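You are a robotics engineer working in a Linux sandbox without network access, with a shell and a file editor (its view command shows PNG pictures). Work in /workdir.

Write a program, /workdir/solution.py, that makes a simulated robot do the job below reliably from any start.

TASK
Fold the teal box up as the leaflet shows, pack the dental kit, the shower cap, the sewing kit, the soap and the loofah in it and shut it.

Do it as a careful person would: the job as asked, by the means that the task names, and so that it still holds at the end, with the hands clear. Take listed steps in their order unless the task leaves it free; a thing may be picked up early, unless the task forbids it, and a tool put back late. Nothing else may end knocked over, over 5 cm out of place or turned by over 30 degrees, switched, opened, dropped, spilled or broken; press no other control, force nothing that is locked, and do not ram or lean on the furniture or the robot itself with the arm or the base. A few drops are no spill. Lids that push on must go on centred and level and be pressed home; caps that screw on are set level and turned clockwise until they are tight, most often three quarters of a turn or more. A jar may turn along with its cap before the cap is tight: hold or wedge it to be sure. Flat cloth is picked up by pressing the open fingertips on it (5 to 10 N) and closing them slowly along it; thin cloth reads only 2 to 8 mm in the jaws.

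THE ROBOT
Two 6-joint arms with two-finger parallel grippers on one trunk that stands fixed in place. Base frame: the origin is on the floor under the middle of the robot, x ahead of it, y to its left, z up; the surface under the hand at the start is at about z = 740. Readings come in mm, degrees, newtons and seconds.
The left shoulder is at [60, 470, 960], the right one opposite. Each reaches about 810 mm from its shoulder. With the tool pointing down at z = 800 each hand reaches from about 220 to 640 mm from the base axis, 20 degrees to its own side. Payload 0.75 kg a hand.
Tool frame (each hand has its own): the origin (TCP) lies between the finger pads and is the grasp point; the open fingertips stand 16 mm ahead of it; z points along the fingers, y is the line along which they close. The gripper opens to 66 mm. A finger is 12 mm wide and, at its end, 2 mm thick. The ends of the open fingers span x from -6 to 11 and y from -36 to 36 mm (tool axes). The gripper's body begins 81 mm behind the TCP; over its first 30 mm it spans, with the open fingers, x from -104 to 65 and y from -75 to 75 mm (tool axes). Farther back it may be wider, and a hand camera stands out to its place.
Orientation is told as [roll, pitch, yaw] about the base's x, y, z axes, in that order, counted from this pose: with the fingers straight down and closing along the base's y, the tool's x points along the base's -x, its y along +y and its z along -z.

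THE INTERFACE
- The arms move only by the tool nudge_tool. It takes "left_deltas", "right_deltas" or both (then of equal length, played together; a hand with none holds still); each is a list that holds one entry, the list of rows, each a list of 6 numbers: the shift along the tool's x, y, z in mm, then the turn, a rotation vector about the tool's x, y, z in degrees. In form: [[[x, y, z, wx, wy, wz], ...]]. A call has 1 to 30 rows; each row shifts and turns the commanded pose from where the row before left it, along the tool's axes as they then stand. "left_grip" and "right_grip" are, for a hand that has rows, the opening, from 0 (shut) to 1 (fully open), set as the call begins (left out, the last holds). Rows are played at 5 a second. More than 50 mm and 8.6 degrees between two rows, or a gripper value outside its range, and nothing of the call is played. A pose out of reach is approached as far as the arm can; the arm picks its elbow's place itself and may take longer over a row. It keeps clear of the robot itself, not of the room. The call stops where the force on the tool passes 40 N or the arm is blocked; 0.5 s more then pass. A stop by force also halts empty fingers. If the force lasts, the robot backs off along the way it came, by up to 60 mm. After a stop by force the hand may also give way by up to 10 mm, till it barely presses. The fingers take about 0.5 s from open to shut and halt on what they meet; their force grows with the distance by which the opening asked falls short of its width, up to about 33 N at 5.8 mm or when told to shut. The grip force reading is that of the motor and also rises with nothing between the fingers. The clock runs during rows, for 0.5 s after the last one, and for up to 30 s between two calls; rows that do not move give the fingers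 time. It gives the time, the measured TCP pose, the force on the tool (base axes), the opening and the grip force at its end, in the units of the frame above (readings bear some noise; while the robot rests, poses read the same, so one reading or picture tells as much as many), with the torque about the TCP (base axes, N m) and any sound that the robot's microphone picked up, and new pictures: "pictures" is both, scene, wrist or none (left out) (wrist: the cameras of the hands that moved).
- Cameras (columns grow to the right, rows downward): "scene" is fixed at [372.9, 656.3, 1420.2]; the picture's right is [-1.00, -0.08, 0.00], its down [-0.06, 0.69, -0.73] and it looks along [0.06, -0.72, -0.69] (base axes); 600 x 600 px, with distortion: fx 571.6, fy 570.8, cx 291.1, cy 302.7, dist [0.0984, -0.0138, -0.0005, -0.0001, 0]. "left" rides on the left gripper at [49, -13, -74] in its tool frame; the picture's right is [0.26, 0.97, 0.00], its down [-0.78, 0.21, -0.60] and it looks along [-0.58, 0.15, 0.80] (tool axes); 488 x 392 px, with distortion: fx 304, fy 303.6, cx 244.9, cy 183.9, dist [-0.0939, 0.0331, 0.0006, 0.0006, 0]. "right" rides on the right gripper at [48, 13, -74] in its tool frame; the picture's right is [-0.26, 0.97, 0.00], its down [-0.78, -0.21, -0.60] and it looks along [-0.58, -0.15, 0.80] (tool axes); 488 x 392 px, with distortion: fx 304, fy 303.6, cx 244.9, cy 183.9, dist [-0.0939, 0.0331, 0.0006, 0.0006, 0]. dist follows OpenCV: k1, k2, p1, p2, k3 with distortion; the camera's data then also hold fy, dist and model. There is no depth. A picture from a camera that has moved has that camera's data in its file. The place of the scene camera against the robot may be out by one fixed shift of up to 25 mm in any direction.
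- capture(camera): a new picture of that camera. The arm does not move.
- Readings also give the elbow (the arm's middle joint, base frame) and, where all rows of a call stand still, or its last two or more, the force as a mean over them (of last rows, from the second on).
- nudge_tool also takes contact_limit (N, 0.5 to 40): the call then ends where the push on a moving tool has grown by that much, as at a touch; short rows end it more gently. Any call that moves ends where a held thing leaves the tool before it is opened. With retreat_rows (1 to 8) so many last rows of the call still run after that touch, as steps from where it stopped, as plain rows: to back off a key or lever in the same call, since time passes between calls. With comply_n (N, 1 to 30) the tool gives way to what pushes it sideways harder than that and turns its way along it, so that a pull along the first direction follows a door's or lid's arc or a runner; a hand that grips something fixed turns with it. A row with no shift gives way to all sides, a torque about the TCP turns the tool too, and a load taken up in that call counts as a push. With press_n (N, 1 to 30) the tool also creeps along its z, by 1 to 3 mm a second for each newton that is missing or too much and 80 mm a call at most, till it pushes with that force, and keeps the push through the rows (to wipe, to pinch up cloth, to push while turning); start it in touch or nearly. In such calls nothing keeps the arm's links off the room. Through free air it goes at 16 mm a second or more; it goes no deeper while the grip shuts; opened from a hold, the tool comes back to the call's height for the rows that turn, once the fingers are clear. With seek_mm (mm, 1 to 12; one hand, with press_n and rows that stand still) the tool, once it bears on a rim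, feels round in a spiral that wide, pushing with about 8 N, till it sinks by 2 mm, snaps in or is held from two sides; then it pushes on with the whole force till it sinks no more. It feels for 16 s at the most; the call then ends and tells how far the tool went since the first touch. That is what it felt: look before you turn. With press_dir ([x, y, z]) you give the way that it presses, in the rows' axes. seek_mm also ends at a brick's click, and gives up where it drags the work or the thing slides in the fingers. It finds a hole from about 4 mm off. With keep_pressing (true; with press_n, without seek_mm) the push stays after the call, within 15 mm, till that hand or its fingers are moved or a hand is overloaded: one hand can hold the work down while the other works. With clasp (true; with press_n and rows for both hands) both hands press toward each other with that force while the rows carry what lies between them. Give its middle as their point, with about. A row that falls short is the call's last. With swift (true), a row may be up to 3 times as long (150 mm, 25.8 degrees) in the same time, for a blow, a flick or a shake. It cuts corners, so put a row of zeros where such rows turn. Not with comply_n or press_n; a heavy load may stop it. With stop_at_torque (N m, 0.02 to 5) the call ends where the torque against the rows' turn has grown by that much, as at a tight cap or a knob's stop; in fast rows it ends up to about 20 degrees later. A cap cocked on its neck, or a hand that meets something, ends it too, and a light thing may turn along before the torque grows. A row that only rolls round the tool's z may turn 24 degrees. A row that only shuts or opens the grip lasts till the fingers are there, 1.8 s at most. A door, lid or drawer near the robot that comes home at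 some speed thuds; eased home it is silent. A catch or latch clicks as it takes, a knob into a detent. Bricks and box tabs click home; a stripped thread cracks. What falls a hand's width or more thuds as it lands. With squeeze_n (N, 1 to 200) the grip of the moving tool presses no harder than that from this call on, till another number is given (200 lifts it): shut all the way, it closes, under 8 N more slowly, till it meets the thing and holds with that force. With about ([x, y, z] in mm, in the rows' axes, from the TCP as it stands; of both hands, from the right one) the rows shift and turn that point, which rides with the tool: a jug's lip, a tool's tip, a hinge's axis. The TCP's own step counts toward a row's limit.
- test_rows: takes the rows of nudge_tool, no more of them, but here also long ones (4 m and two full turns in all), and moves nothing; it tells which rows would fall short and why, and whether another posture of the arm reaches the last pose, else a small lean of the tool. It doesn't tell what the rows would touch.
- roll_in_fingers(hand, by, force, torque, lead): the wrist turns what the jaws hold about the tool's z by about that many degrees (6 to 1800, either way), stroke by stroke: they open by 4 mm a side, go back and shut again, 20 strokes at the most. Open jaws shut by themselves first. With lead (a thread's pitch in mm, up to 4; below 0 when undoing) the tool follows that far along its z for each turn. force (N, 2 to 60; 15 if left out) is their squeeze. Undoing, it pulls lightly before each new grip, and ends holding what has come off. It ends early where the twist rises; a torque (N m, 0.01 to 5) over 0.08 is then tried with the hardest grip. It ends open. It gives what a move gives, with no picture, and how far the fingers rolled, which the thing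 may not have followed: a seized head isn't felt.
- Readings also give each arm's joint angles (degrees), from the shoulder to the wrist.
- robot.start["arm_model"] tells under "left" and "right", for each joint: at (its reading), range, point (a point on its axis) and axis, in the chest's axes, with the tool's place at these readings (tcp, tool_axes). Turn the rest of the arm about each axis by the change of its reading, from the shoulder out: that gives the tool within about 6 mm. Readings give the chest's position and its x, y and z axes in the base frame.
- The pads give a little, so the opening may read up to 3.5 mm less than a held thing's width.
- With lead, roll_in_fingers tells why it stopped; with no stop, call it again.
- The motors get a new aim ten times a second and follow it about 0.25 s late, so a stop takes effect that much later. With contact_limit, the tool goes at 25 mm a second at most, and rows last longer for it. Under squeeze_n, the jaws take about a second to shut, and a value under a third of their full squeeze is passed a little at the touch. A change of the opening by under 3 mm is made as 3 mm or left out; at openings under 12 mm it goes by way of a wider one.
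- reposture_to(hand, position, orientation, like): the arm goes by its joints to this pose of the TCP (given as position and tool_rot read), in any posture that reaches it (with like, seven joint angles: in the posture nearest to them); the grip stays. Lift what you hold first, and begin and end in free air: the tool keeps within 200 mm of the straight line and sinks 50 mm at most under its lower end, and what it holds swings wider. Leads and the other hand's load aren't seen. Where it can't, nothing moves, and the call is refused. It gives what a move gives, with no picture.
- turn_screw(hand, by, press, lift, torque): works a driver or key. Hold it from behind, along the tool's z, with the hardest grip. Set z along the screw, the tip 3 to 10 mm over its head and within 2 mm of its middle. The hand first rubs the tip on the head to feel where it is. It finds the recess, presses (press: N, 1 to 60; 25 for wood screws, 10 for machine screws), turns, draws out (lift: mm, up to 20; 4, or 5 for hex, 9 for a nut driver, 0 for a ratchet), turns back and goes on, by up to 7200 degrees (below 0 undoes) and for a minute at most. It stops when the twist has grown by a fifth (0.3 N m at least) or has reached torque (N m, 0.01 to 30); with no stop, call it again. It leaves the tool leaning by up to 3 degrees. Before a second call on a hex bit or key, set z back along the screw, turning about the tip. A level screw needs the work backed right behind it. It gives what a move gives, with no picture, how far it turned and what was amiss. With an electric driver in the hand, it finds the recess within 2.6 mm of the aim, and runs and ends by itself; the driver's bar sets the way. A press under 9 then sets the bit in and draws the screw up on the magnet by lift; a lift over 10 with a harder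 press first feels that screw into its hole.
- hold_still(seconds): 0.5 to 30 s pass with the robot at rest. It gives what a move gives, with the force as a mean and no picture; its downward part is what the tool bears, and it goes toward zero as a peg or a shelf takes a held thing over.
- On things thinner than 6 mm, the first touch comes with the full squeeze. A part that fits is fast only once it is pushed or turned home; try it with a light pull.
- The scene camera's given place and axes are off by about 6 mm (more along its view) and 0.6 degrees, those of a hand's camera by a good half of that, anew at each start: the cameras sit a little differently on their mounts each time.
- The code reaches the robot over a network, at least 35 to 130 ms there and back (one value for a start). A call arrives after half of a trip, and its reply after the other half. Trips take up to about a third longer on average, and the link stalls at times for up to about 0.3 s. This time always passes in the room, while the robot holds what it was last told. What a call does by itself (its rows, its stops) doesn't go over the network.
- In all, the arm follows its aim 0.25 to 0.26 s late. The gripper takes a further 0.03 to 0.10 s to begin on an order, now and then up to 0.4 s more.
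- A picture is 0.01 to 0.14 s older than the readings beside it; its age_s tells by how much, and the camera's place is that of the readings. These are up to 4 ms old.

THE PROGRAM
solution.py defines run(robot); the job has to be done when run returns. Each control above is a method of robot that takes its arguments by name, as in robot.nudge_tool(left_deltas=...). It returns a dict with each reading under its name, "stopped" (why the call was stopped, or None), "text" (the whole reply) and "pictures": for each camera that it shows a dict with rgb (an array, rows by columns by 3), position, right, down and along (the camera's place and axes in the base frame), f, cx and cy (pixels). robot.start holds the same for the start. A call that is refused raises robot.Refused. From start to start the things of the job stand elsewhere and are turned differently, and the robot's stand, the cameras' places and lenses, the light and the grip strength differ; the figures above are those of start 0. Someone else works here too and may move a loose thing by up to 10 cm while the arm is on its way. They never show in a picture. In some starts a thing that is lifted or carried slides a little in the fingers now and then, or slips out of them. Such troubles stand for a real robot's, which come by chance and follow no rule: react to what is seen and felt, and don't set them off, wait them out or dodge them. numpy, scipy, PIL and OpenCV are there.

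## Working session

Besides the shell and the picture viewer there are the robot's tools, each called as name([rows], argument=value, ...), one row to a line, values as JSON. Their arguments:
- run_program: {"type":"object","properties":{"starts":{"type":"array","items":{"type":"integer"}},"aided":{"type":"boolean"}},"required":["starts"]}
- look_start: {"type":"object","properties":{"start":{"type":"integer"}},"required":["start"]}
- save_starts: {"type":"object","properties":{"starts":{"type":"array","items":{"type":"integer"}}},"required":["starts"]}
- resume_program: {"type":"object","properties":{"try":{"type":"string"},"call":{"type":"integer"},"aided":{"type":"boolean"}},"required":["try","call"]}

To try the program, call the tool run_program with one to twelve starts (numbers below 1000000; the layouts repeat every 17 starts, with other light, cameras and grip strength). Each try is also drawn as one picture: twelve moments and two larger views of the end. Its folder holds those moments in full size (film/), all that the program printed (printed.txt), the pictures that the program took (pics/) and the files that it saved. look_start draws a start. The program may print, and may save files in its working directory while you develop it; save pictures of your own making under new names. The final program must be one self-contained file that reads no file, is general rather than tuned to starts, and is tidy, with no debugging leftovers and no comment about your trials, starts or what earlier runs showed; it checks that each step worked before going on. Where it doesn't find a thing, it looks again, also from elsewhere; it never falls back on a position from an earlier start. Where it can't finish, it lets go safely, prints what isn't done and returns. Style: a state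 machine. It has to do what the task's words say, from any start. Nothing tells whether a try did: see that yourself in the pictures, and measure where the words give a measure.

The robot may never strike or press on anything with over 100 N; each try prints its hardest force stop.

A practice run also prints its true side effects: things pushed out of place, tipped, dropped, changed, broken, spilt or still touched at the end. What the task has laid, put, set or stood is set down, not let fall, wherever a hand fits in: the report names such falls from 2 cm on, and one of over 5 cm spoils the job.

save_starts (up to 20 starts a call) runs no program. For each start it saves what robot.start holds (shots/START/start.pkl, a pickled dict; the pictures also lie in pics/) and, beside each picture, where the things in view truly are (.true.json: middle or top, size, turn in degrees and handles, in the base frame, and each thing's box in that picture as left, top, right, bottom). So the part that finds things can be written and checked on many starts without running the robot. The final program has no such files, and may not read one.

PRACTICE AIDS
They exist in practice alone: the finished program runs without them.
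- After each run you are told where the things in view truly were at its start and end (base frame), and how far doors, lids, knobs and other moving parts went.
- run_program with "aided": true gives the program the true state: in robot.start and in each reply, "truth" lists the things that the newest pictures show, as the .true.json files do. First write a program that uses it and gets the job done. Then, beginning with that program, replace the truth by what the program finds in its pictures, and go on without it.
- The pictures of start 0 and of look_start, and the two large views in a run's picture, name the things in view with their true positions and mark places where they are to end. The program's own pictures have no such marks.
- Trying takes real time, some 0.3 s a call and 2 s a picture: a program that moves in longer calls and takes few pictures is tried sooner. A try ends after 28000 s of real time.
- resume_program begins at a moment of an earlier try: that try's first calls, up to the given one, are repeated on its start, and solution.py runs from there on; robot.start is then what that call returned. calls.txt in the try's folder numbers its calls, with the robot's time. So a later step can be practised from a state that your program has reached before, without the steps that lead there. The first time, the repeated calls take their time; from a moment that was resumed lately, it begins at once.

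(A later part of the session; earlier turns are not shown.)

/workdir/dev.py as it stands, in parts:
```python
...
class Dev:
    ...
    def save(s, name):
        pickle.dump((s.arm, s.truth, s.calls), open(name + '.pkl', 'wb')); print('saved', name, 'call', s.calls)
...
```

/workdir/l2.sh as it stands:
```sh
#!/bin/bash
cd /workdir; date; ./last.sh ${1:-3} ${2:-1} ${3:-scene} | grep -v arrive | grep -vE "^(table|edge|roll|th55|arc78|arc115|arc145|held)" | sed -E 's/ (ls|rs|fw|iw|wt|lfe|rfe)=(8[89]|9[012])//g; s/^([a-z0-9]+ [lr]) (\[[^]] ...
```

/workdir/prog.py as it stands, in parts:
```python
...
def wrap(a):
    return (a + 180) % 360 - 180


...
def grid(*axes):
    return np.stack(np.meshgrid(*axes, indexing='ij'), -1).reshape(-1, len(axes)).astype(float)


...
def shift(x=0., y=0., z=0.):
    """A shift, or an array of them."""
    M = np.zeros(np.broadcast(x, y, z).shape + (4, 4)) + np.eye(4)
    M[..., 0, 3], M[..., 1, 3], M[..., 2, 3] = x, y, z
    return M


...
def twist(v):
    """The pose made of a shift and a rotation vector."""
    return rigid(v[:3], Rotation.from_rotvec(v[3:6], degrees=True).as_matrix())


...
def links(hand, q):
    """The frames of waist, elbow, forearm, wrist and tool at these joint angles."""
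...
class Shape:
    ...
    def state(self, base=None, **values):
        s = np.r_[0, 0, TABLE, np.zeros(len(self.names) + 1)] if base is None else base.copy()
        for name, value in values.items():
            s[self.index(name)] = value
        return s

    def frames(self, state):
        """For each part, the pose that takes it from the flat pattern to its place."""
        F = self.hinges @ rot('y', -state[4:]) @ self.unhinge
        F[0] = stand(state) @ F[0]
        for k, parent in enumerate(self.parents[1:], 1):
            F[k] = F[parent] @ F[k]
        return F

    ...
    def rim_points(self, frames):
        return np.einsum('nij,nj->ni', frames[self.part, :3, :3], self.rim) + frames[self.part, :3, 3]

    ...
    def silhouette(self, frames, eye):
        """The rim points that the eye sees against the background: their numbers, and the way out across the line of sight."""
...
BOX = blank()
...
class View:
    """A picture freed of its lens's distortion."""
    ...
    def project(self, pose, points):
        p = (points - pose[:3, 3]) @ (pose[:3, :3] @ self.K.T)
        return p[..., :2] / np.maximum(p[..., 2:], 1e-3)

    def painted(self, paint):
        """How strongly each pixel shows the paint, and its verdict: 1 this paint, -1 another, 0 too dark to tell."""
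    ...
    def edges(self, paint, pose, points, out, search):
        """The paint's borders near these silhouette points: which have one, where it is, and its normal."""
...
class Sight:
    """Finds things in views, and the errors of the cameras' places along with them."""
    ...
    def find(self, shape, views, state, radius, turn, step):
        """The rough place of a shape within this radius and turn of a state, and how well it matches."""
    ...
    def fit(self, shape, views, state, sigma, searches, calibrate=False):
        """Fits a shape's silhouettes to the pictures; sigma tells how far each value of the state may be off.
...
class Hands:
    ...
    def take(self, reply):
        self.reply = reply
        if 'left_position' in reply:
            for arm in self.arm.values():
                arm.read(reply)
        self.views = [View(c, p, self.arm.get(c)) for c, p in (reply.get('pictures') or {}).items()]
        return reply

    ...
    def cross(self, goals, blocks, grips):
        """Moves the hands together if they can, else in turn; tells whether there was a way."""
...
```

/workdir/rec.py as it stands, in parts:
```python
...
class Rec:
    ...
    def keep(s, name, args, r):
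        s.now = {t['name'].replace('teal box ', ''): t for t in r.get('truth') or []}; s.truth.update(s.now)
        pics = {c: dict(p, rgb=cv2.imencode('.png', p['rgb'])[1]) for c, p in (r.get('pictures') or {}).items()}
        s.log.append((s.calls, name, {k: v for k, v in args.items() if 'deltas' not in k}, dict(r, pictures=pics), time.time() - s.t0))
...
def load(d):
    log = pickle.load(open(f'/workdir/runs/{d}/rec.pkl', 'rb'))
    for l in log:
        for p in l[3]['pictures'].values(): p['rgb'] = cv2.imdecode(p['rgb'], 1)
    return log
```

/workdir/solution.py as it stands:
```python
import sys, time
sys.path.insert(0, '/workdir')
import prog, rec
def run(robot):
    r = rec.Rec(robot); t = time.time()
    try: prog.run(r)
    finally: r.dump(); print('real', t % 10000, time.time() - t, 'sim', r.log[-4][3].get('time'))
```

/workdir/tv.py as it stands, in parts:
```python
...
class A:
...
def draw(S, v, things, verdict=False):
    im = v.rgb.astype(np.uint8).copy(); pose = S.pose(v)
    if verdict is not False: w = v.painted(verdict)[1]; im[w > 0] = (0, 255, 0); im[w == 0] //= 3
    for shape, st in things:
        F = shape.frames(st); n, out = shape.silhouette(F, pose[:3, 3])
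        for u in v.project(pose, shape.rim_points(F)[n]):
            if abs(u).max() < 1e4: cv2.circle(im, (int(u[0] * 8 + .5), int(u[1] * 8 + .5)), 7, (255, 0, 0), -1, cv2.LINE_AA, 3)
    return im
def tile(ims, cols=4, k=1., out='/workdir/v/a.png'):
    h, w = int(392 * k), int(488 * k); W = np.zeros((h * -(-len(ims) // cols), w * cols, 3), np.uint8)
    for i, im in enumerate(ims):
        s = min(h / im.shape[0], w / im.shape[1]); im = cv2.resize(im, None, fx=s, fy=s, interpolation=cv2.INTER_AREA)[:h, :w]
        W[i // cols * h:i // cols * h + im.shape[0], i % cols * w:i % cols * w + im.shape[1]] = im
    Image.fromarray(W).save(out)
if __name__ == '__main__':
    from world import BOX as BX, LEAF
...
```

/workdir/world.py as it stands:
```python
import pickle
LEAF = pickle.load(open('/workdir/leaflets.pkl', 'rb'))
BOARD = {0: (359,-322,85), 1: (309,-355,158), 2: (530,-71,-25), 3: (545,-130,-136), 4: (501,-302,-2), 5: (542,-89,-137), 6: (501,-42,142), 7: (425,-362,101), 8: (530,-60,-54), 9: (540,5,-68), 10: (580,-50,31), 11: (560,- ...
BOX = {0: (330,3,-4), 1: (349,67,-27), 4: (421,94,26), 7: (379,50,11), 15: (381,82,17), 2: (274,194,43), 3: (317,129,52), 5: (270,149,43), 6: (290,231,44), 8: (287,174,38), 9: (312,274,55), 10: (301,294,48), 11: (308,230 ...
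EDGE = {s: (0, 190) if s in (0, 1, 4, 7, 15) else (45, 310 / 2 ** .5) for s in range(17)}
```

```bash
cd /workdir && cat > t2.py <<'EOF'
from tv import *
from rec import load
import sys
def views_of(d):
    L=load(d); V=[]; truth={}
    for l in L:
        r=l[3]
        if 'left_position' in r: last=r
        V+=[View(c,p,None if c=='scene' else A(c,last)) for c,p in r['pictures'].items()]
        truth.update({t['name']:t for t in r.get('truth') or []})
    return V,truth
if __name__=='__main__':
  ims=[]
  for n in sys.argv[1:]:
    V,T=views_of(n); S=Sight(); t=time.time(); b=T['teal box']
    s,sc=S.find(BOX,V,BOX.state(x=380,y=50),330,180,22); print(s[:4],sc,b['centre'],b['yaw'])
    for k in (3,4,5,7):
        S=Sight(); t=time.time()
        W=V[:3*k]; W=[v for v in W[:-1] if v.camera!='scene']+W[-1:]
        st,sp,m=S.fit(BOX,W,s,BOX.state(x=30,y=30,z=0,yaw=5),(40,30,20,14,10,7,5,3,3),True)
        print(n,k,st[:4],sp[:4],m,'%.1fs'%(time.time()-t),*S.errors.values())
    ims+=[draw(S,v,[(BOX,st)]) for v in W]
  tile(ims,6,.62)
EOF
python3 t2.py 059_start9 059_start11
```

```text
[336.  284.7 740.   56.2] 11.077029 [312.0, 274.0, 741.0] 55.0
059_start9 3 [312.6 272.7 740.   54.6] [2.2 2.6 0.  0.3] 489 0.3s [-4.1  1.3  5.7  0.2 -0.1  0.   0.  -0.  -0.1 -0.   0.   1.6] [ 1.9 -3.6  6.3  0.1 -0.2 -0.1  1.6  0.2 -0.1 -4.6 -0.2  1.9] [17.7  7.7 -2.  -0.5  0.8  0.2]
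059_start9 4 [313.8 272.  740.   54.6] [1.2 1.8 0.  0.3] 646 0.4s [-4.5  1.2  6.4  0.1 -0.2 -0.  -0.   0.  -0.3 -0.   0.2  1.5] [ 1.5 -3.5  6.9 -0.1 -0.1  0.   1.6  0.1 -0.1 -4.7  0.   1.8] [16.1  7.1  0.7 -0.4  0.8  0.1]
059_start9 5 [313.  274.1 740.   54.7] [1.  0.9 0.  0.2] 856 0.5s [-4.1 -0.3  5.4 -0.1 -0.2  0.  -0.   0.1 -0.2  0.1  0.2  1.5] [ 2.2 -4.2  8.4 -0.1 -0.2 -0.   1.7  0.2 -0.3 -4.7 -0.   1.9] [17.   8.3 -1.2 -0.4  0.7  0.3]
059_start9 7 [313.4 272.5 740.   54.6] [0.8 0.7 0.  0.1] 1151 0.7s [-5.  -0.3  6.2 -0.1 -0.1  0.  -0.1  0.  -0.3  0.1  0.2  1.4] [-0.3 -5.   7.7 -0.3  0.1  0.2  1.6  0.4 -0.5 -4.7  0.1  1.7] [16.7  8.  -0.7 -0.4  0.8  0.3]
[306.7 218.7 740.   28.1] 17.068018 [308.0, 230.0, 741.0] 29.0
059_start11 3 [314.  234.5 740.   29.2] [1.6 2.1 0.  0.2] 566 0.4s [ 0.4  2.2  8.6  0.1 -0.  -0.1 -0.  -0.1 -0.3  1.4 -0.  -1.8] [ 0.3 -1.3 -9.6 -0.  -0.3 -0.2  0.6 -0.5 -0.1 -0.8 -1.9  0.2] [ -5.2 -16.6  10.8   0.5   0.2  -0.5]
059_start11 4 [315.6 234.  740.   29.1] [1.  1.5 0.  0.1] 658 0.4s [ 0.2  0.8  7.5  0.1 -0.  -0.1  0.1  0.1 -0.4  1.6 -0.3 -1.7] [-0.1 -1.9 -9.1  0.1 -0.3 -0.2  0.5 -0.6  0.1 -0.9 -2.1  0.2] [ -3.8 -17.   11.    0.6   0.2  -0.4]
059_start11 5 [314.8 234.8 740.   29.2] [0.8 0.8 0.  0.1] 792 0.5s [ 1.   2.   7.7  0.2 -0.1 -0.1  0.1 -0.1 -0.2  1.6 -0.3 -1.7] [ 0.4 -2.3 -9.2  0.1 -0.3 -0.2  0.6 -0.5  0.  -1.  -2.1  0.2] [ -4.5 -17.1  11.    0.6   0.2  -0.5]
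059_start11 7 [315.2 234.1 740.   29.1] [0.7 0.6 0.  0.1] 1017 0.7s [ 0.4  0.5  6.9  0.  -0.1 -0.2  0.1  0.1 -0.4  1.6 -0.3 -1.8] [ 0.8 -3.3 -9.8 -0.1 -0.3 -0.2  0.5 -0.4 -0.1 -1.  -2.1  0.2] [ -4.3 -16.9  11.4   0.6   0.2  -0.4]
```

View /workdir/v/a.png

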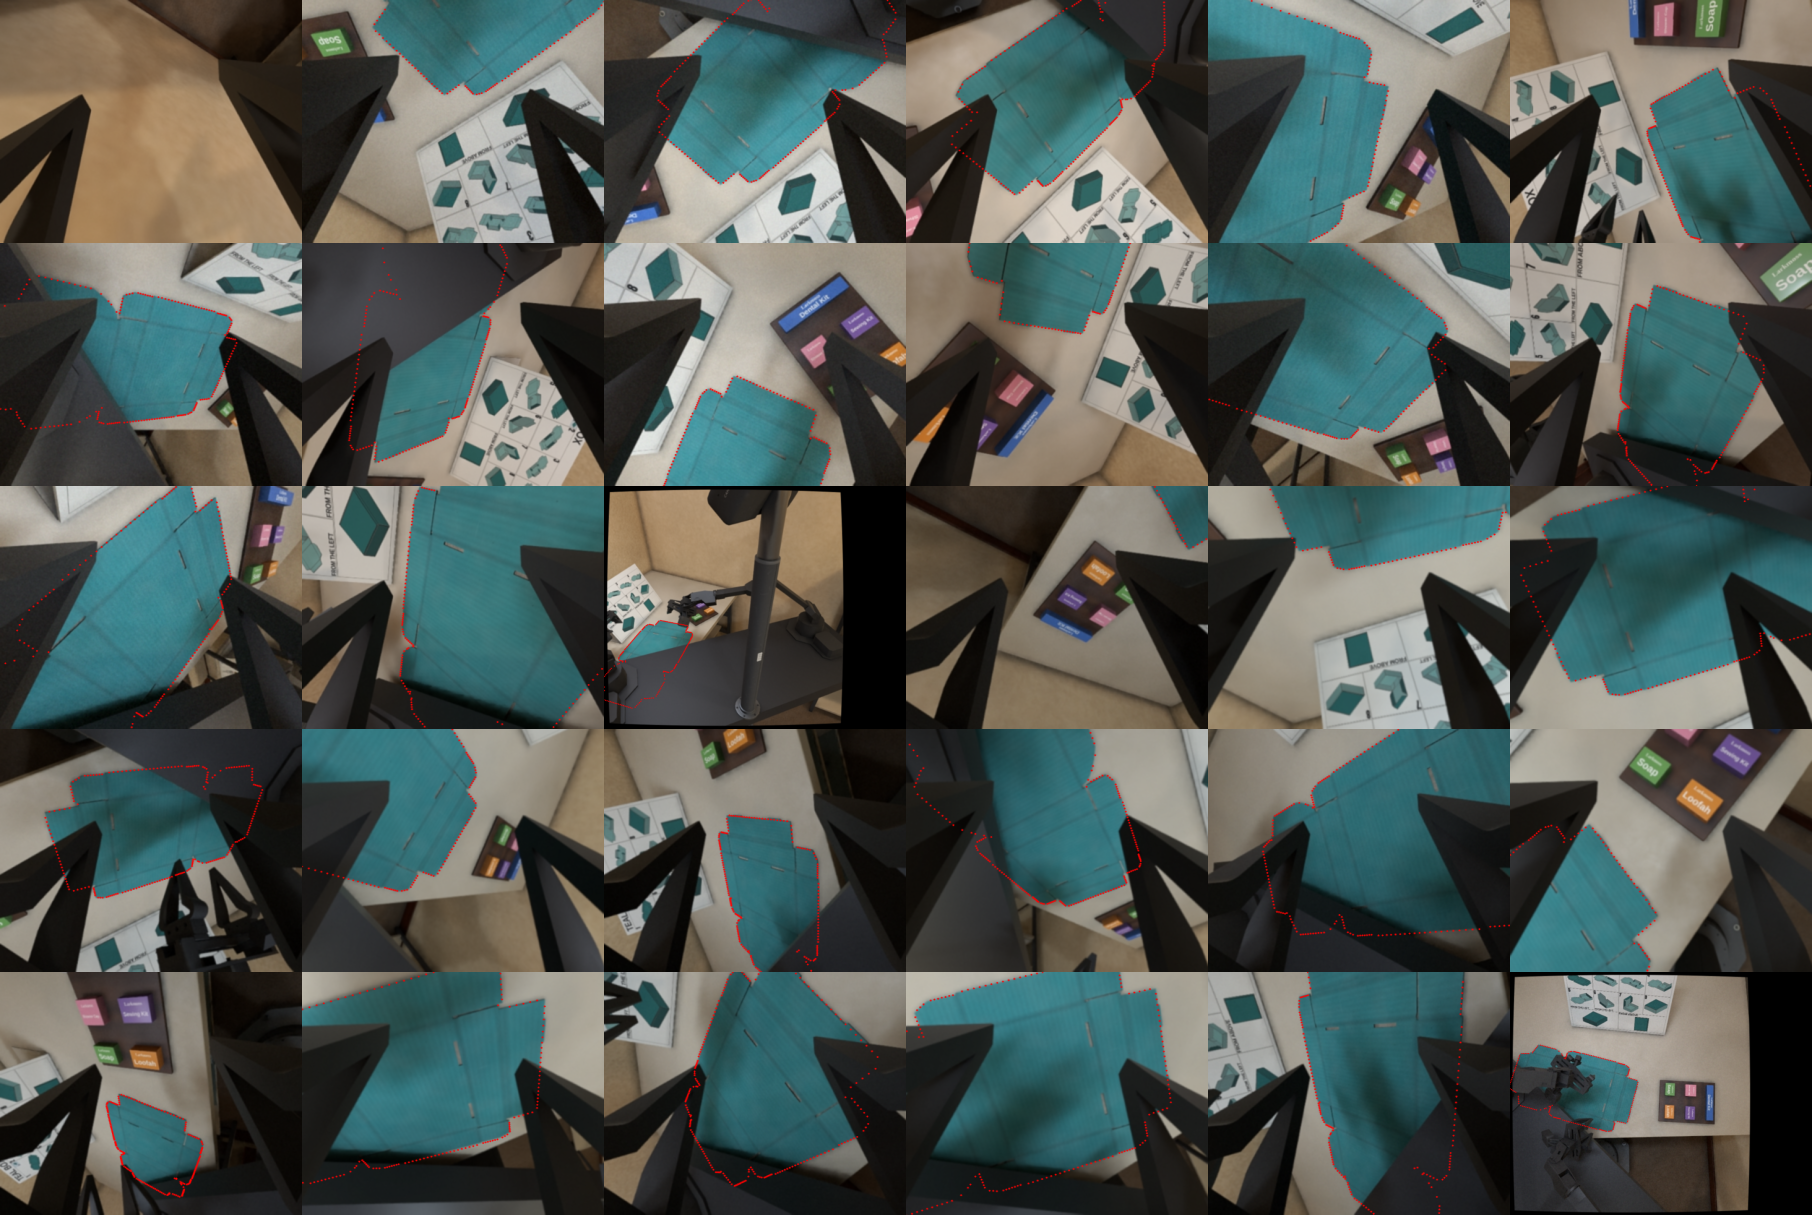

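```bash
cd /workdir && cat > t3.py <<'EOF'
from t2 import *
ims=[]
Sight.PRIOR['left'][2]=Sight.PRIOR['right'][2]=8
for n in ('059_start9','059_start11'):
    V,T=views_of(n); b=T['teal box']; S=Sight()
    s,sc=S.find(BOX,V,BOX.state(x=380,y=50),330,180,22)
    W=[v for v in V[:-1] if v.camera!='scene']+V[-1:]
    st,sp,m=S.fit(BOX,W,s,BOX.state(x=30,y=30,z=0,yaw=5),(40,30,20,14,10,7,5,3,3),True); print(st[:4],m,*S.errors.values())
    S2=Sight(); s2,sp,m=S2.fit(BOX,W,BOX.state(x=b['centre'][0],y=b['centre'][1],yaw=b['yaw']),BOX.state(x=.1,y=.1,z=0,yaw=.3),(40,30,20,14,10,7,5,3,3),True); print(s2[:4],m,*S2.errors.values())
    S3=Sight(); s3,sp,m=S3.fit(BOX,W,s,BOX.state(x=30,y=30,z=10,yaw=5),(40,30,20,14,10,7,5,3,3),True); print(s3[:4],m,*S3.errors.values())
    for h in HANDS:
        vs=[v for v in W if v.camera==h]; im=np.max([v.rgb for v in vs],0).astype(np.uint8); v=vs[0]
        im=cv2.resize(np.clip(im*1.5,0,255).astype(np.uint8),None,fx=3,fy=3,interpolation=cv2.INTER_CUBIC)
        for e,c in ((0*S.errors[h],(255,0,0)),(S.errors[h],(0,255,0)),(S2.errors[h],(0,0,255))):
            for u in v.project(v.mount@twist(e),grid((-6,6),(-33,33),(16,))): cv2.circle(im,(int(u[0]*3+1),int(u[1]*3+1)),3,c,-1)
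        ims.append(im[200:600])
Image.fromarray(np.vstack(ims)).resize((1098,1200)).save('v/a.png')
EOF
python3 t3.py
```

```text
[313.5 272.7 740.   54.6] 1155 [-5.1 -0.4  6.2 -0.1 -0.1  0.  -0.1  0.  -0.3  0.1  0.2  1.4] [-0.4 -5.1  8.3 -0.3  0.1  0.2  1.6  0.4 -0.5 -4.7  0.1  1.7] [16.6  8.  -0.6 -0.4  0.8  0.3]
[312.  274.  740.   54.8] 1154 [-5.1 -0.6  5.9 -0.1 -0.2  0.   0.  -0.1 -0.   0.   0.2  1.3] [-0.3 -5.1  8.8 -0.3  0.1  0.2  1.7  0.5 -0.6 -4.7  0.2  1.7] [17.   8.8 -1.3 -0.4  0.7  0.2]
[313.4 272.8 740.5  54.6] 1152 [-5.  -0.2  5.9 -0.1 -0.1  0.  -0.1 -0.  -0.3  0.1  0.2  1.5] [-0.3 -5.1  8.2 -0.3  0.1  0.2  1.6  0.4 -0.5 -4.7  0.1  1.7] [16.6  7.8 -0.9 -0.4  0.8  0.3]
[315.2 233.9 740.   29.1] 1015 [ 0.4  0.4  7.1 -0.  -0.1 -0.2  0.1  0.1 -0.4  1.6 -0.3 -1.8] [  0.7  -3.3 -10.4  -0.1  -0.3  -0.2   0.5  -0.4  -0.1  -1.   -2.    0.2] [ -4.2 -16.8  11.3   0.6   0.2  -0.4]
[308.  230.  740.   28.9] 969 [-2.   1.4  7.5  0.1  0.  -0.1 -1.1 -0.3  0.1  1.6 -0.2 -2.5] [  0.4  -2.4 -14.6  -0.1   0.    0.    0.9  -0.5   0.4  -1.   -2.    0.7] [ -5.8 -11.9  10.1   0.4   0.2  -0.2]
[315.1 233.  741.9  29.1] 1034 [ 0.4  0.6  6.6 -0.  -0.1 -0.2 -0.  -0.1 -0.4  1.6 -0.1 -1.8] [  0.6  -2.7 -11.4  -0.1  -0.3  -0.2   0.5  -0.5  -0.1  -1.   -2.    0.2] [ -3.7 -16.4   9.4   0.6   0.2  -0.4]
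```

View /workdir/v/a.png

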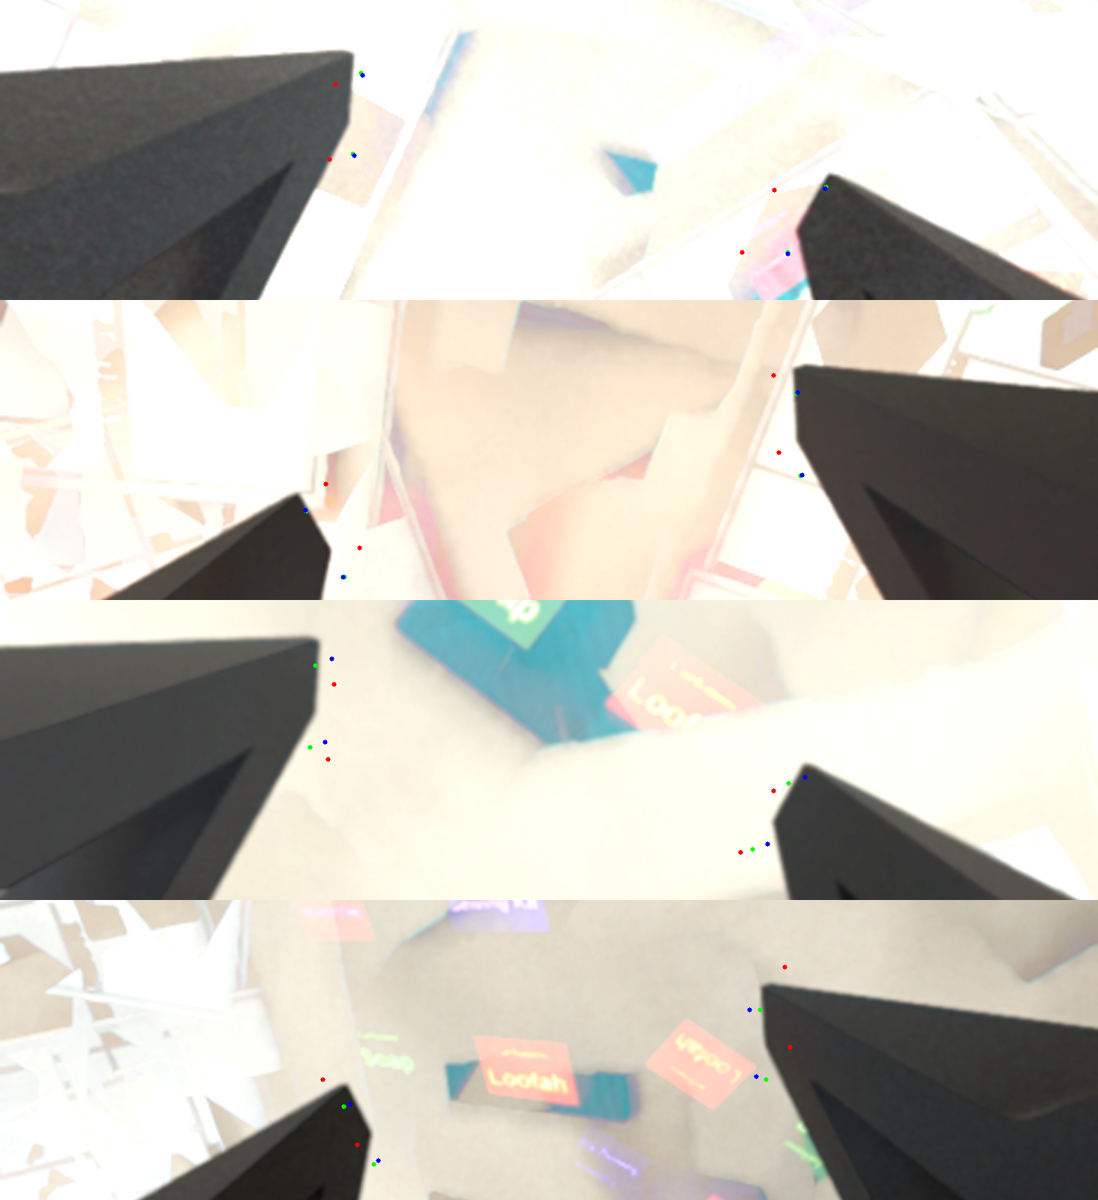

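```bash
cd /workdir && cat > t4.py <<'EOF'
from t2 import *
from scipy.optimize import least_squares
def grav(h,q):
    waist, elbow, fore, wrist, tool = links(h, q)
    points = np.array([F[:3, 3] for F in (waist, waist, elbow, fore, fore, fore)])
    axes = np.array([F[:3, k] for F, k in ((waist, 2), (waist, 1), (waist, 1), (fore, 2), (fore, 1), (tool, 2))])
    masses = ((points[0] + points[2]) / 2, .8, 2), ((points[2] + points[3]) / 2, .7, 3), (points[3] + tool[:3, :3] @ [-6, 0, 80], .8, 6)
    return (sum(kg * np.cross(at - points, [0, 0, -9.81e-3]) * (np.arange(6) < n)[:, None] for at, kg, n in masses)*axes).sum(1)
for n in sys.argv[1:]:
    V,T=views_of(n); b=T['teal box']; S=Sight()
    s,sc=S.find(BOX,V,BOX.state(x=380,y=50),330,180,22)
    W=[v for v in V[3:] if v.camera!='scene']
    st,sp,m=S.fit(BOX,W,s,BOX.state(x=30,y=30,z=0,yaw=5),(40,30,20,14,10,7,5,3,3),True)
    F=BOX.frames(st); P=BOX.rim_points(F); seen=[]; last={v.camera:v.q for v in V[:3] if v.camera!='scene'}
    for v in W:
        pose=S.pose(v); k,out=BOX.silhouette(F,pose[:3,3]); f,at,nn=v.edges(BOX.paint,pose,P[k],out,4); seen.append((k[f],at,nn,grav(v.camera,v.q),np.sign(v.q-last[v.camera]))); last[v.camera]=v.q
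    print(n,b['centre'],b['yaw'])
    for name,extra in (('off',[0]*22),('flex',[0,.1,.3,1,1,1]+[0]*16),('play',[0]*6+[.4]*6+[0]*10),('gain',[0]*12+[.01]*6+[0]*4),('base',[0]*18+[4,4,4,0]),('focal',[0]*21+[.02]),('all',[0,.1,.3,1,1,1]+[.4]*6+[.01]*6+[0,0,0,.02])):
        sig=np.r_[30,30,5,np.tile(np.r_[4,4,7,.4,.4,.4,1.5,.5,.5,2,2,2,extra],2)]; free=np.flatnonzero(sig)
        def res(y):
            x=np.zeros(len(sig)); x[free]=y*sig[free]; P=BOX.rim_points(BOX.frames(BOX.state(x=st[0]+x[0],y=st[1]+x[1],yaw=st[3]+x[2]))); r=[]
            for v,(k,at,nn,g,w) in zip(W,seen):
                e=x[3:37] if v.camera=='left' else x[37:]
                pose=shift(*e[30:33])@v.pose(np.r_[e[:6],e[6:12]+e[12:18]*g+e[18:24]*w+e[24:30]*v.q])
                u=v.project(pose,P[k]); u=v.K[:2,2]+(u-v.K[:2,2])*(1+e[33])
                r.append(((u-at)*nn).sum(1)*.5)
            return np.r_[np.concatenate(r),y]
        y0=np.r_[0,0,0,S.errors['left'],np.zeros(22),S.errors['right'],np.zeros(22)][free]/sig[free]
        r=least_squares(res,y0,loss='soft_l1',f_scale=.5,max_nfev=15); x=np.zeros(len(sig)); x[free]=r.x*sig[free]
        np.set_printoptions(precision=2)
        print(name,'cost %.0f med %.2f'%(r.cost,2*np.median(abs(r.fun))),st[[0,1,3]]+x[:3],x[3:6],x[37:40],*([x[15:37][np.flatnonzero(extra)],x[49:][np.flatnonzero(extra)]] if name!='all' else []))
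EOF
python3 t4.py 059_start9 059_start11
```

```text
059_start9 [312.0, 274.0, 741.0] 55.0
off cost 34 med 0.19 [312.59 273.42  54.77] [-5.72 -1.21  6.14] [-0.8  -5.35  8.43] [] []
flex cost 32 med 0.18 [313.56 274.12  54.83] [-5.53 -1.19  6.1 ] [-0.51 -5.96 10.56] [-0.02  0.03  0.04 -0.21  0.01] [ 0.03 -0.09  0.35  0.59  0.15]
play cost 31 med 0.16 [313.35 274.01  54.94] [-5.35 -0.51  6.22] [-0.3  -5.34  8.11] [0.08 0.04 0.07 0.05 0.07 0.02] [-0.    0.09  0.09  0.04 -0.04  0.02]
gain cost 31 med 0.18 [312.9  273.63  54.91] [-5.74 -0.82  6.17] [-0.39 -6.37 10.73] [-0.  0.  0. -0.  0.  0.] [ 0.  0. -0. -0. -0.  0.]
base cost 33 med 0.18 [313.03 273.33  54.71] [-5.77 -1.5   6.25] [-0.13 -5.19  8.07] [ 0.25 -0.12  0.23] [-0.26  0.11 -4.23]
focal cost 34 med 0.21 [312.58 273.44  54.78] [-5.8  -1.13  5.73] [-0.8  -4.94  9.79] [0.] [-0.]
all cost 29 med 0.15 [313.55 274.4   54.97] [-5.38 -0.21  4.93] [-0.26 -5.66 10.72]
059_start11 [308.0, 230.0, 741.0] 29.0
off cost 41 med 0.27 [313.8  233.38  29.12] [-0.    0.05  6.04] [  1.    -3.02 -11.31] [] []
flex cost 37 med 0.25 [314.46 233.42  29.06] [-0.18 -0.17  6.1 ] [  1.36  -2.79 -11.14] [-0.01 -0.19  0.1   0.68 -0.11] [-0.02 -0.02  0.21  0.29 -0.07]
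play cost 36 med 0.25 [313.51 233.45  29.15] [0.05 0.11 6.86] [  1.19  -2.56 -12.49] [ 0.04  0.06  0.04 -0.02  0.02 -0.05] [-0.05  0.03  0.07  0.02 -0.06 -0.05]
gain cost 35 med 0.24 [314.38 233.54  29.22] [-0.71 -0.35  6.26] [  0.11  -3.1  -10.13] [ 0. -0. -0.  0. -0.  0.] [ 0.  0.  0. -0. -0.  0.]
base cost 39 med 0.23 [313.51 232.68  29.07] [-0.06 -0.1   6.18] [  0.73  -1.65 -12.79] [ 0.09 -0.1  -0.36] [-0.08  0.13 -4.2 ]
focal cost 40 med 0.28 [313.78 233.16  29.09] [-0.26  0.18  3.61] [  0.94  -2.75 -10.78] [0.01] [-0.]
all cost 33 med 0.22 [315.47 232.5   29.09] [-0.78 -0.17  3.04] [ 0.35 -2.27 -9.09]
```

```bash
cd /workdir && ls runs/058_start7 runs/053_start7 | head -40; cat runs/058_start7/out.txt | grep -v arrive | sed -E 's/ (ls|rs|fw|iw|wt|lfe|rfe)=(8[89]|9[012])//g; s/^([a-z0-9]+ [lr]) (\[[^]]*\]) \2/\1 \2/' | cut -c1-170 | tail -32; for r in 052 053; do cat runs/${r}_start7/solution.py 2>/dev/null; done
```

```text
runs/053_start7:
calls.txt
film
film.png
home.pkl
out.txt
pics
printed.txt
solution.py

runs/058_start7:
calls.txt
film
film.png
half.pkl
out.txt
pics
printed.txt
solution.py
[ 66  17 127] [-0.1  1.   0. ]
(np.float64(21.5), (0, 25, 270))
hold r [-80.6 -80.2  55.4] e [1.3 3.5 0.3] F [-2 -5 21] g 0.0 16.7 394,14,741/7/0 lf=97 lbe=92 llw=90 l=-1 rlw=96 bw=15
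close l [  1.3 268.7  32.8] e [ 1.1 -1.1  0.4] F [-4  2  4] g 0.0 16.7 394,14,741/7/0 lf=97 rlw=96 llw=90 lbe=92 bw=21 rbe=92
close l [ -0.6 231.2 120.7] e [-0.7  1.3  0.7] F [ 0  0 -5] g 0.0 16.2 394,14,742/7/0 lf=97 l=5 rlw=96 llw=90 lbe=92 bw=42 rbe=92
close l [ -0.3 173.4 168.1] e [-0.5  3.2  0.6] F [ 0  0 -5] g 0.0 16.4 394,14,742/7/0 lf=97 l=9 rlw=96 llw=90 lbe=92 bw=59 rbe=92
close l [ -0.3 115.8 187. ] e [-0.5  3.   1.8] F [-6  6  1] g 0.0 16.4 394,14,742/7/0 lf=97 l=9 rlw=96 llw=90 lbe=92 bw=77 rbe=92
close l [  1.2  47.5 189.8] e [1.  3.  3.6] F [-6  7  1] g 0.0 16.1 394,14,742/7/0 lf=97 l=18 rlw=96 llw=90 lbe=92 bw=91 rbe=92
close l [  2.4  18.  184.1] e [2.1 2.9 5.2] F [-7  7  1] g 0.0 16.0 394,14,742/7/0 lf=97 l=30 rlw=96 llw=90 lbe=92 bw=91 rbe=92
close l [  3.   -6.5 167.2] e [2.7 3.1 5.8] F [-6  8  0] g 0.0 16.1 394,14,742/7/0 lf=97 l=41 llw=90 rlw=96 lbe=92 bw=91
close52 l [  3.3 -24.2 149.8] e [3.  2.8 6.8] F [-6  9  1] g 0.0 16.2 394,14,742/7/0 lf=97 l=51 llw=90 rlw=96 lbe=92 bw=91
close60 l [  3.6 -36.5 133.5] e [3.3 2.  7.1] F [-6  8  2] g 0.0 16.5 394,14,742/7/0 lf=97 l=59 llw=90 rlw=96 bw=91 lbe=92
saved half call 355
close68 l [  3.2 -46.6 115.4] e [3.  0.9 7.1] F [-6  9  3] g 0.0 16.3 394,13,741/7/0 lf=97 l=67 rlw=96 llw=90 bw=91 rbe=92 lbe=92
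close74 l [  3.5 -52.4 101.7] e [3.2 0.2 7.6] F [-7  9  4] g 0.0 16.1 394,12,741/7/0 lf=97 l=73 rlw=96 llw=90 bw=91 rbe=92 lbe=92
close80 l [  3.9 -56.6  88.1] e [ 3.6 -0.3  8.8] F [-6  7  4] g 0.0 15.8 395,11,741/7/0 lf=97 l=79 rlw=96 llw=90 bw=90 rbe=92 lbe=92
close85 l [  3.3 -58.6  74.7] e [ 3.1 -0.6  7.9] F [-7  9  3] g 0.0 16.4 395,11,741/7/0 lf=97 l=84 rlw=96 llw=90 bw=90 rbe=92 lbe=92
close90 l [  3.8 -60.2  62. ] e [ 3.5 -1.5  7.9] F [-7  9  4] g 0.0 15.9 395,11,741/7/0 lf=97 l=89 rlw=96 llw=90 bw=90 rbe=92 lbe=92
press l [  3.8 -58.8  55.3] e [ 3.5 -0.2  1.3] F [-5  6  6] g 0.0 16.5 395,11,741/7/0 lf=98 l=92 rlw=96 llw=90 bw=90 rbe=92 lbe=92
press l [  3.  -59.6  54.8] e [ 2.7 -1.   0.8] F [ 2 -2 14] g 0.0 16.3 395,11,741/7/0 lf=98 l=92 rlw=96 llw=90 bw=90 rbe=92 lbe=92
off l [  1.5 -54.   80.4] e [1.3 2.1 1.2] F [  9 -10  -3] g 0.0 16.2 395,11,741/7/0 lf=97 l=85 rlw=96 llw=90 bw=88
off l [  1.   17.7 180.1] e [0.9 2.5 1.2] F [ 8 -7 -3] g 0.0 16.0 395,11,741/7/0 lf=97 l=57 rlw=96 llw=90 bw=68 rbe=89
import sys; sys.path.insert(0, '/workdir')
from sk3 import *
def run(robot):
    quiet()
    b = Dev(robot, state=pickle.load(open('/workdir/runs/048_start7/over.pkl', 'rb'))); b.calls = 176
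    b.take(robot.nudge_tool(left_deltas=[[[0, 0, -25, 0, 0, 0]] * 3])); reset(b, 'left'); reset(b, 'right')
    clear(b, 'left'); h = 'right'
    B = b.box(); F = B @ FRONT
    def fine(tag):
        a = [b.truth[k]['now'] for k in ('front wall', 'wall top', 'inner wall')]; c = np.cumsum(a); L = np.array([51.1, 6.8, 52.8])
        print('   ', tag, a, 'tab y %.2f z %.2f' % (-86.5 - L @ cosd(c), 1.5 + L @ sind(c)), [b.truth[k]['now'] for k in ('left side', 'right side', 'left front ear', 'right front ear')], 'inner wall' in b.now)
    def do(*a, **k):
        try: b.to(*a, **k)
        except Blocked: pass
    P = lambda w, lean=0, v=0: pad(F, -3.4, v, w, lean, 0, 0, MID, 1)
    b.travel(h, P(70), grips={h: 40}); do(h, P(6), mm=10); b.show('at', h, F); fine('')
    for g in (12, 0):
        do(h, P(6), least=5, grip=g); b.show('pinch', h, F); fine('')
    for lean in (-3, -6, -9):
        do(h, P(6, lean), least=3); b.show('lean', h, F); fine('')
    do(h, P(6, 0), least=3); b.show('lean', h, F); fine('')
    do(h, P(6, 0), least=3, grip=30); b.show('open', h, F); fine('')
    do(h, P(70)); b.show('free', h, F); fine('')
    b.travel('left', B @ shift(0, -45, 40) @ rot('x', -40) @ rot('z', 90) @ rigid([0, 0, 0], DOWN), grips={'left': 66}) if False else None
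    clear(b, h)
    b.travel('left', B @ shift(20, -35, 35) @ rot('x', -35) @ rot('z', 90) @ rigid([0, 0, 0], DOWN), grips={'left': 66}); b.look('left'); fine('seen')
import sys; sys.path.insert(0, '/workdir')
from sk3 import *
def run(robot):
    quiet()
    b = Dev(robot, state=pickle.load(open('/workdir/runs/048_start7/over.pkl', 'rb'))); b.calls = 176
    b.take(robot.nudge_tool(left_deltas=[[[0, 0, -25, 0, 0, 0]] * 3])); reset(b, 'left'); reset(b, 'right')
    clear(b, 'left'); h = 'right'
    B = b.box(); F = B @ FRONT
    def fine(tag):
        a = [b.truth[k]['now'] for k in ('front wall', 'wall top', 'inner wall')]; c = np.cumsum(a); L = np.array([51.1, 6.8, 52.8])
        print('   ', tag, a, 'tab y %.2f z %.2f' % (-86.5 - L @ cosd(c), 1.5 + L @ sind(c)), [b.truth[k]['now'] for k in ('left side', 'right side', 'left front ear', 'right front ear')], 'inner wall' in b.now)
    def do(*a, **k):
        try: b.to(*a, **k)
        except Blocked: pass
    P = lambda w, lean=0, v=0: pad(F, -3.4, v, w, lean, 0, 0, MID, 1)
    b.travel(h, P(70), grips={h: 40}); do(h, P(6), mm=10); b.show('at', h, F); fine('')
    for g in (12, 0):
        do(h, P(6), least=5, grip=g); b.show('pinch', h, F); fine('')
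    for lean in (-3, -6, -9):
        do(h, P(6, lean), least=3); b.show('lean', h, F); fine('')
    do(h, P(6, 0), least=3); b.show('lean', h, F); fine('')
    do(h, P(6, 0), least=3, grip=30); b.show('open', h, F); fine('')
    do(h, P(70)); b.show('free', h, F); fine('')
    F = b.box() @ FRONT
    Q = lambda u, w, v=0: pad(F, u, v, w, 0, 0, 90, MID, 1)
    b.travel(h, Q(-5, 70), grips={h: 0}); b.to(h, Q(-5, 55), mm=5); b.show('on', h, F); fine('')
    for n in (6, 12, 18, 24):
        do(h, Q(-5, 55), least=4, load=[0, 0, -n, *MID]); b.show('press%d' % n, h, F); fine('')
    do(h, Q(-5, 65), load=[0, 0, 0, *MID], mm=5); b.show('off', h, F); fine('')
    do(h, Q(-5, 100)); b.show('free', h, F); fine(''); b.save('home')
```

```bash
cd /workdir
cat > t5.py <<'EOF'
from t2 import *
from world import BOARD as BD
ims=[]
for n in ('059_start9','059_start11','059_start2','059_start12','059_start16'):
    V,T=views_of(n); S=Sight()
    s,sc=S.find(BOX,V,BOX.state(x=380,y=50),330,180,22)
    W=[v for v in V[:-1] if v.camera!='scene']+V[-1:]
    st,sp,m=S.fit(BOX,W,s,BOX.state(x=30,y=30,z=0,yaw=5),(40,30,20,14,10,7,5,3,3),True)
    t=time.time()
    b,sc=S.find(BOARD,W,BOARD.state(x=450,y=-50),450,90,18); b2,sp,m=S.fit(BOARD,W,b,BOARD.state(x=15,y=15,z=0,yaw=5),(10,6,4,3))
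    print(n,b[:4],'%.2f'%sc,b2[:4],m,BD[int(n.split('start')[1])],'%.1fs'%(time.time()-t),st[:2]-T['teal box']['centre'][:2]); things=[(BOARD,b2)]
    for k,sh in ITEMS.items():
        t=time.time()
        a,sc=S.find(sh,W,sh.state(x=b2[0],y=b2[1],z=748),220,90,9); a2,sp,m=S.fit(sh,W,a,sh.state(x=8,y=8,z=0,yaw=10),(6,4,3,3)); things.append((sh,a2))
        print('  ',k,'%.2f'%sc,a2[:2]-T[k]['centre'][:2],'%.1f'%(wrap(2*(a2[3]-T[k]['yaw']))/2),sp[[0,1,3]],m,'%.1fs'%(time.time()-t))
    vs=sorted(W,key=lambda v:-(v.painted(ITEMS['loofah'].paint)[1]>0).sum())[:2]
    ims+=[draw(S,v,things) for v in vs]+[draw(S,vs[0],[],None),draw(S,W[-1],[],None)]
tile(ims,4,.75)
EOF
python3 t5.py
```

```text
059_start9 [534.    4.  740.  -68.3] 8.59 [543.1   2.9 740.  -67.8] 354 (540, 5, -68) 0.6s [ 1.4 -1.5]
   dental kit 8.30 [ 2.3 -1.7] 0.5 [0.4 0.7 0.5] 119 0.4s
   shower cap 11.01 [ 3.1 -3.5] -88.2 [0.5 0.4 1.4] 62 0.3s
   sewing kit 9.02 [ 2.  -3.8] 1.1 [0.6 1.  1.5] 104 0.3s
   soap 12.32 [ 1.7 -3.4] 0.2 [0.4 0.6 1. ] 167 0.3s
   loofah 7.74 [ 2.1 -6.2] -0.6 [0.6 0.9 1.4] 126 0.3s
059_start11 [ 558.  -104.   740.    40.9] 5.91 [ 573.5 -105.4  740.    40.8] 209 (560, -110, -139) 0.5s [7.2 4.1]
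   dental kit 5.47 [11.8  2.8] -0.7 [0.8 0.8 0.8] 69 0.4s
   shower cap 7.23 [9.3 4.8] -1.0 [0.7 0.8 2.2] 58 0.3s
   sewing kit 8.37 [10.1  3.6] -0.4 [0.6 0.5 1.4] 77 0.2s
   soap 9.68 [9.7 4.1] -0.2 [0.5 0.5 1.3] 100 0.3s
   loofah 7.00 [9.8 3.4] -0.1 [0.5 0.4 1.4] 93 0.2s
059_start2 [540.  -68.  740.  -24.5] 4.19 [539.8 -73.1 740.  -25.1] 201 (530, -71, -25) 0.3s [ 8.9 -0.5]
   dental kit 7.47 [ 9.5 -0.9] 0.0 [0.8 0.5 0.6] 119 0.2s
   shower cap 5.93 [ 9.7 -1.3] 0.3 [0.5 0.4 1.3] 94 0.1s
   sewing kit 5.26 [ 9.8 -2.2] -0.1 [0.6 0.5 1.6] 74 0.1s
   soap 7.11 [ 9.7 -1.7] -0.3 [0.5 0.4 1.2] 103 0.1s
   loofah 3.23 [10.2 -2.7] 0.1 [0.8 0.5 1.6] 68 0.1s
059_start12 [576.   64.  740.  -49.1] 4.35 [580.5  56.6 740.  -46.9] 220 (580, 55, 133) 0.3s [-2.5  0.8]
   dental kit 6.33 [-1.1 -0.7] 0.0 [0.7 0.7 0.5] 103 0.2s
   shower cap 6.17 [-1.2 -0.1] 1.0 [0.7 0.8 2.1] 55 0.1s
   sewing kit 6.92 [-0.9 -0.3] -0.6 [0.5 0.5 1.5] 80 0.1s
   soap 5.68 [-0.8  0.4] -0.2 [0.6 0.6 2. ] 60 0.1s
   loofah 3.80 [-0.5  0.5] -1.6 [0.7 0.7 2.1] 49 0.1s
059_start16 [546.  -56.  740.  -67.6] 4.26 [556.3 -57.3 740.  -67.4] 156 (551, -56, -68) 0.3s [ 4.1 -0.7]
   dental kit 4.68 [ 6.8 -1.1] 0.9 [0.7 0.9 0.8] 63 0.2s
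   shower cap 4.92 [6.1 1.2] -89.3 [0.7 0.6 2.1] 33 0.1s
   sewing kit 3.89 [ 6.6 -3. ] 1.3 [0.8 0.8 2.5] 36 0.1s
   soap 4.62 [ 4.5 -2.2] 0.7 [0.4 0.6 1.5] 67 0.1s
   loofah 3.82 [ 6.3 -3.4] 1.0 [0.5 0.8 1.7] 65 0.1s
```

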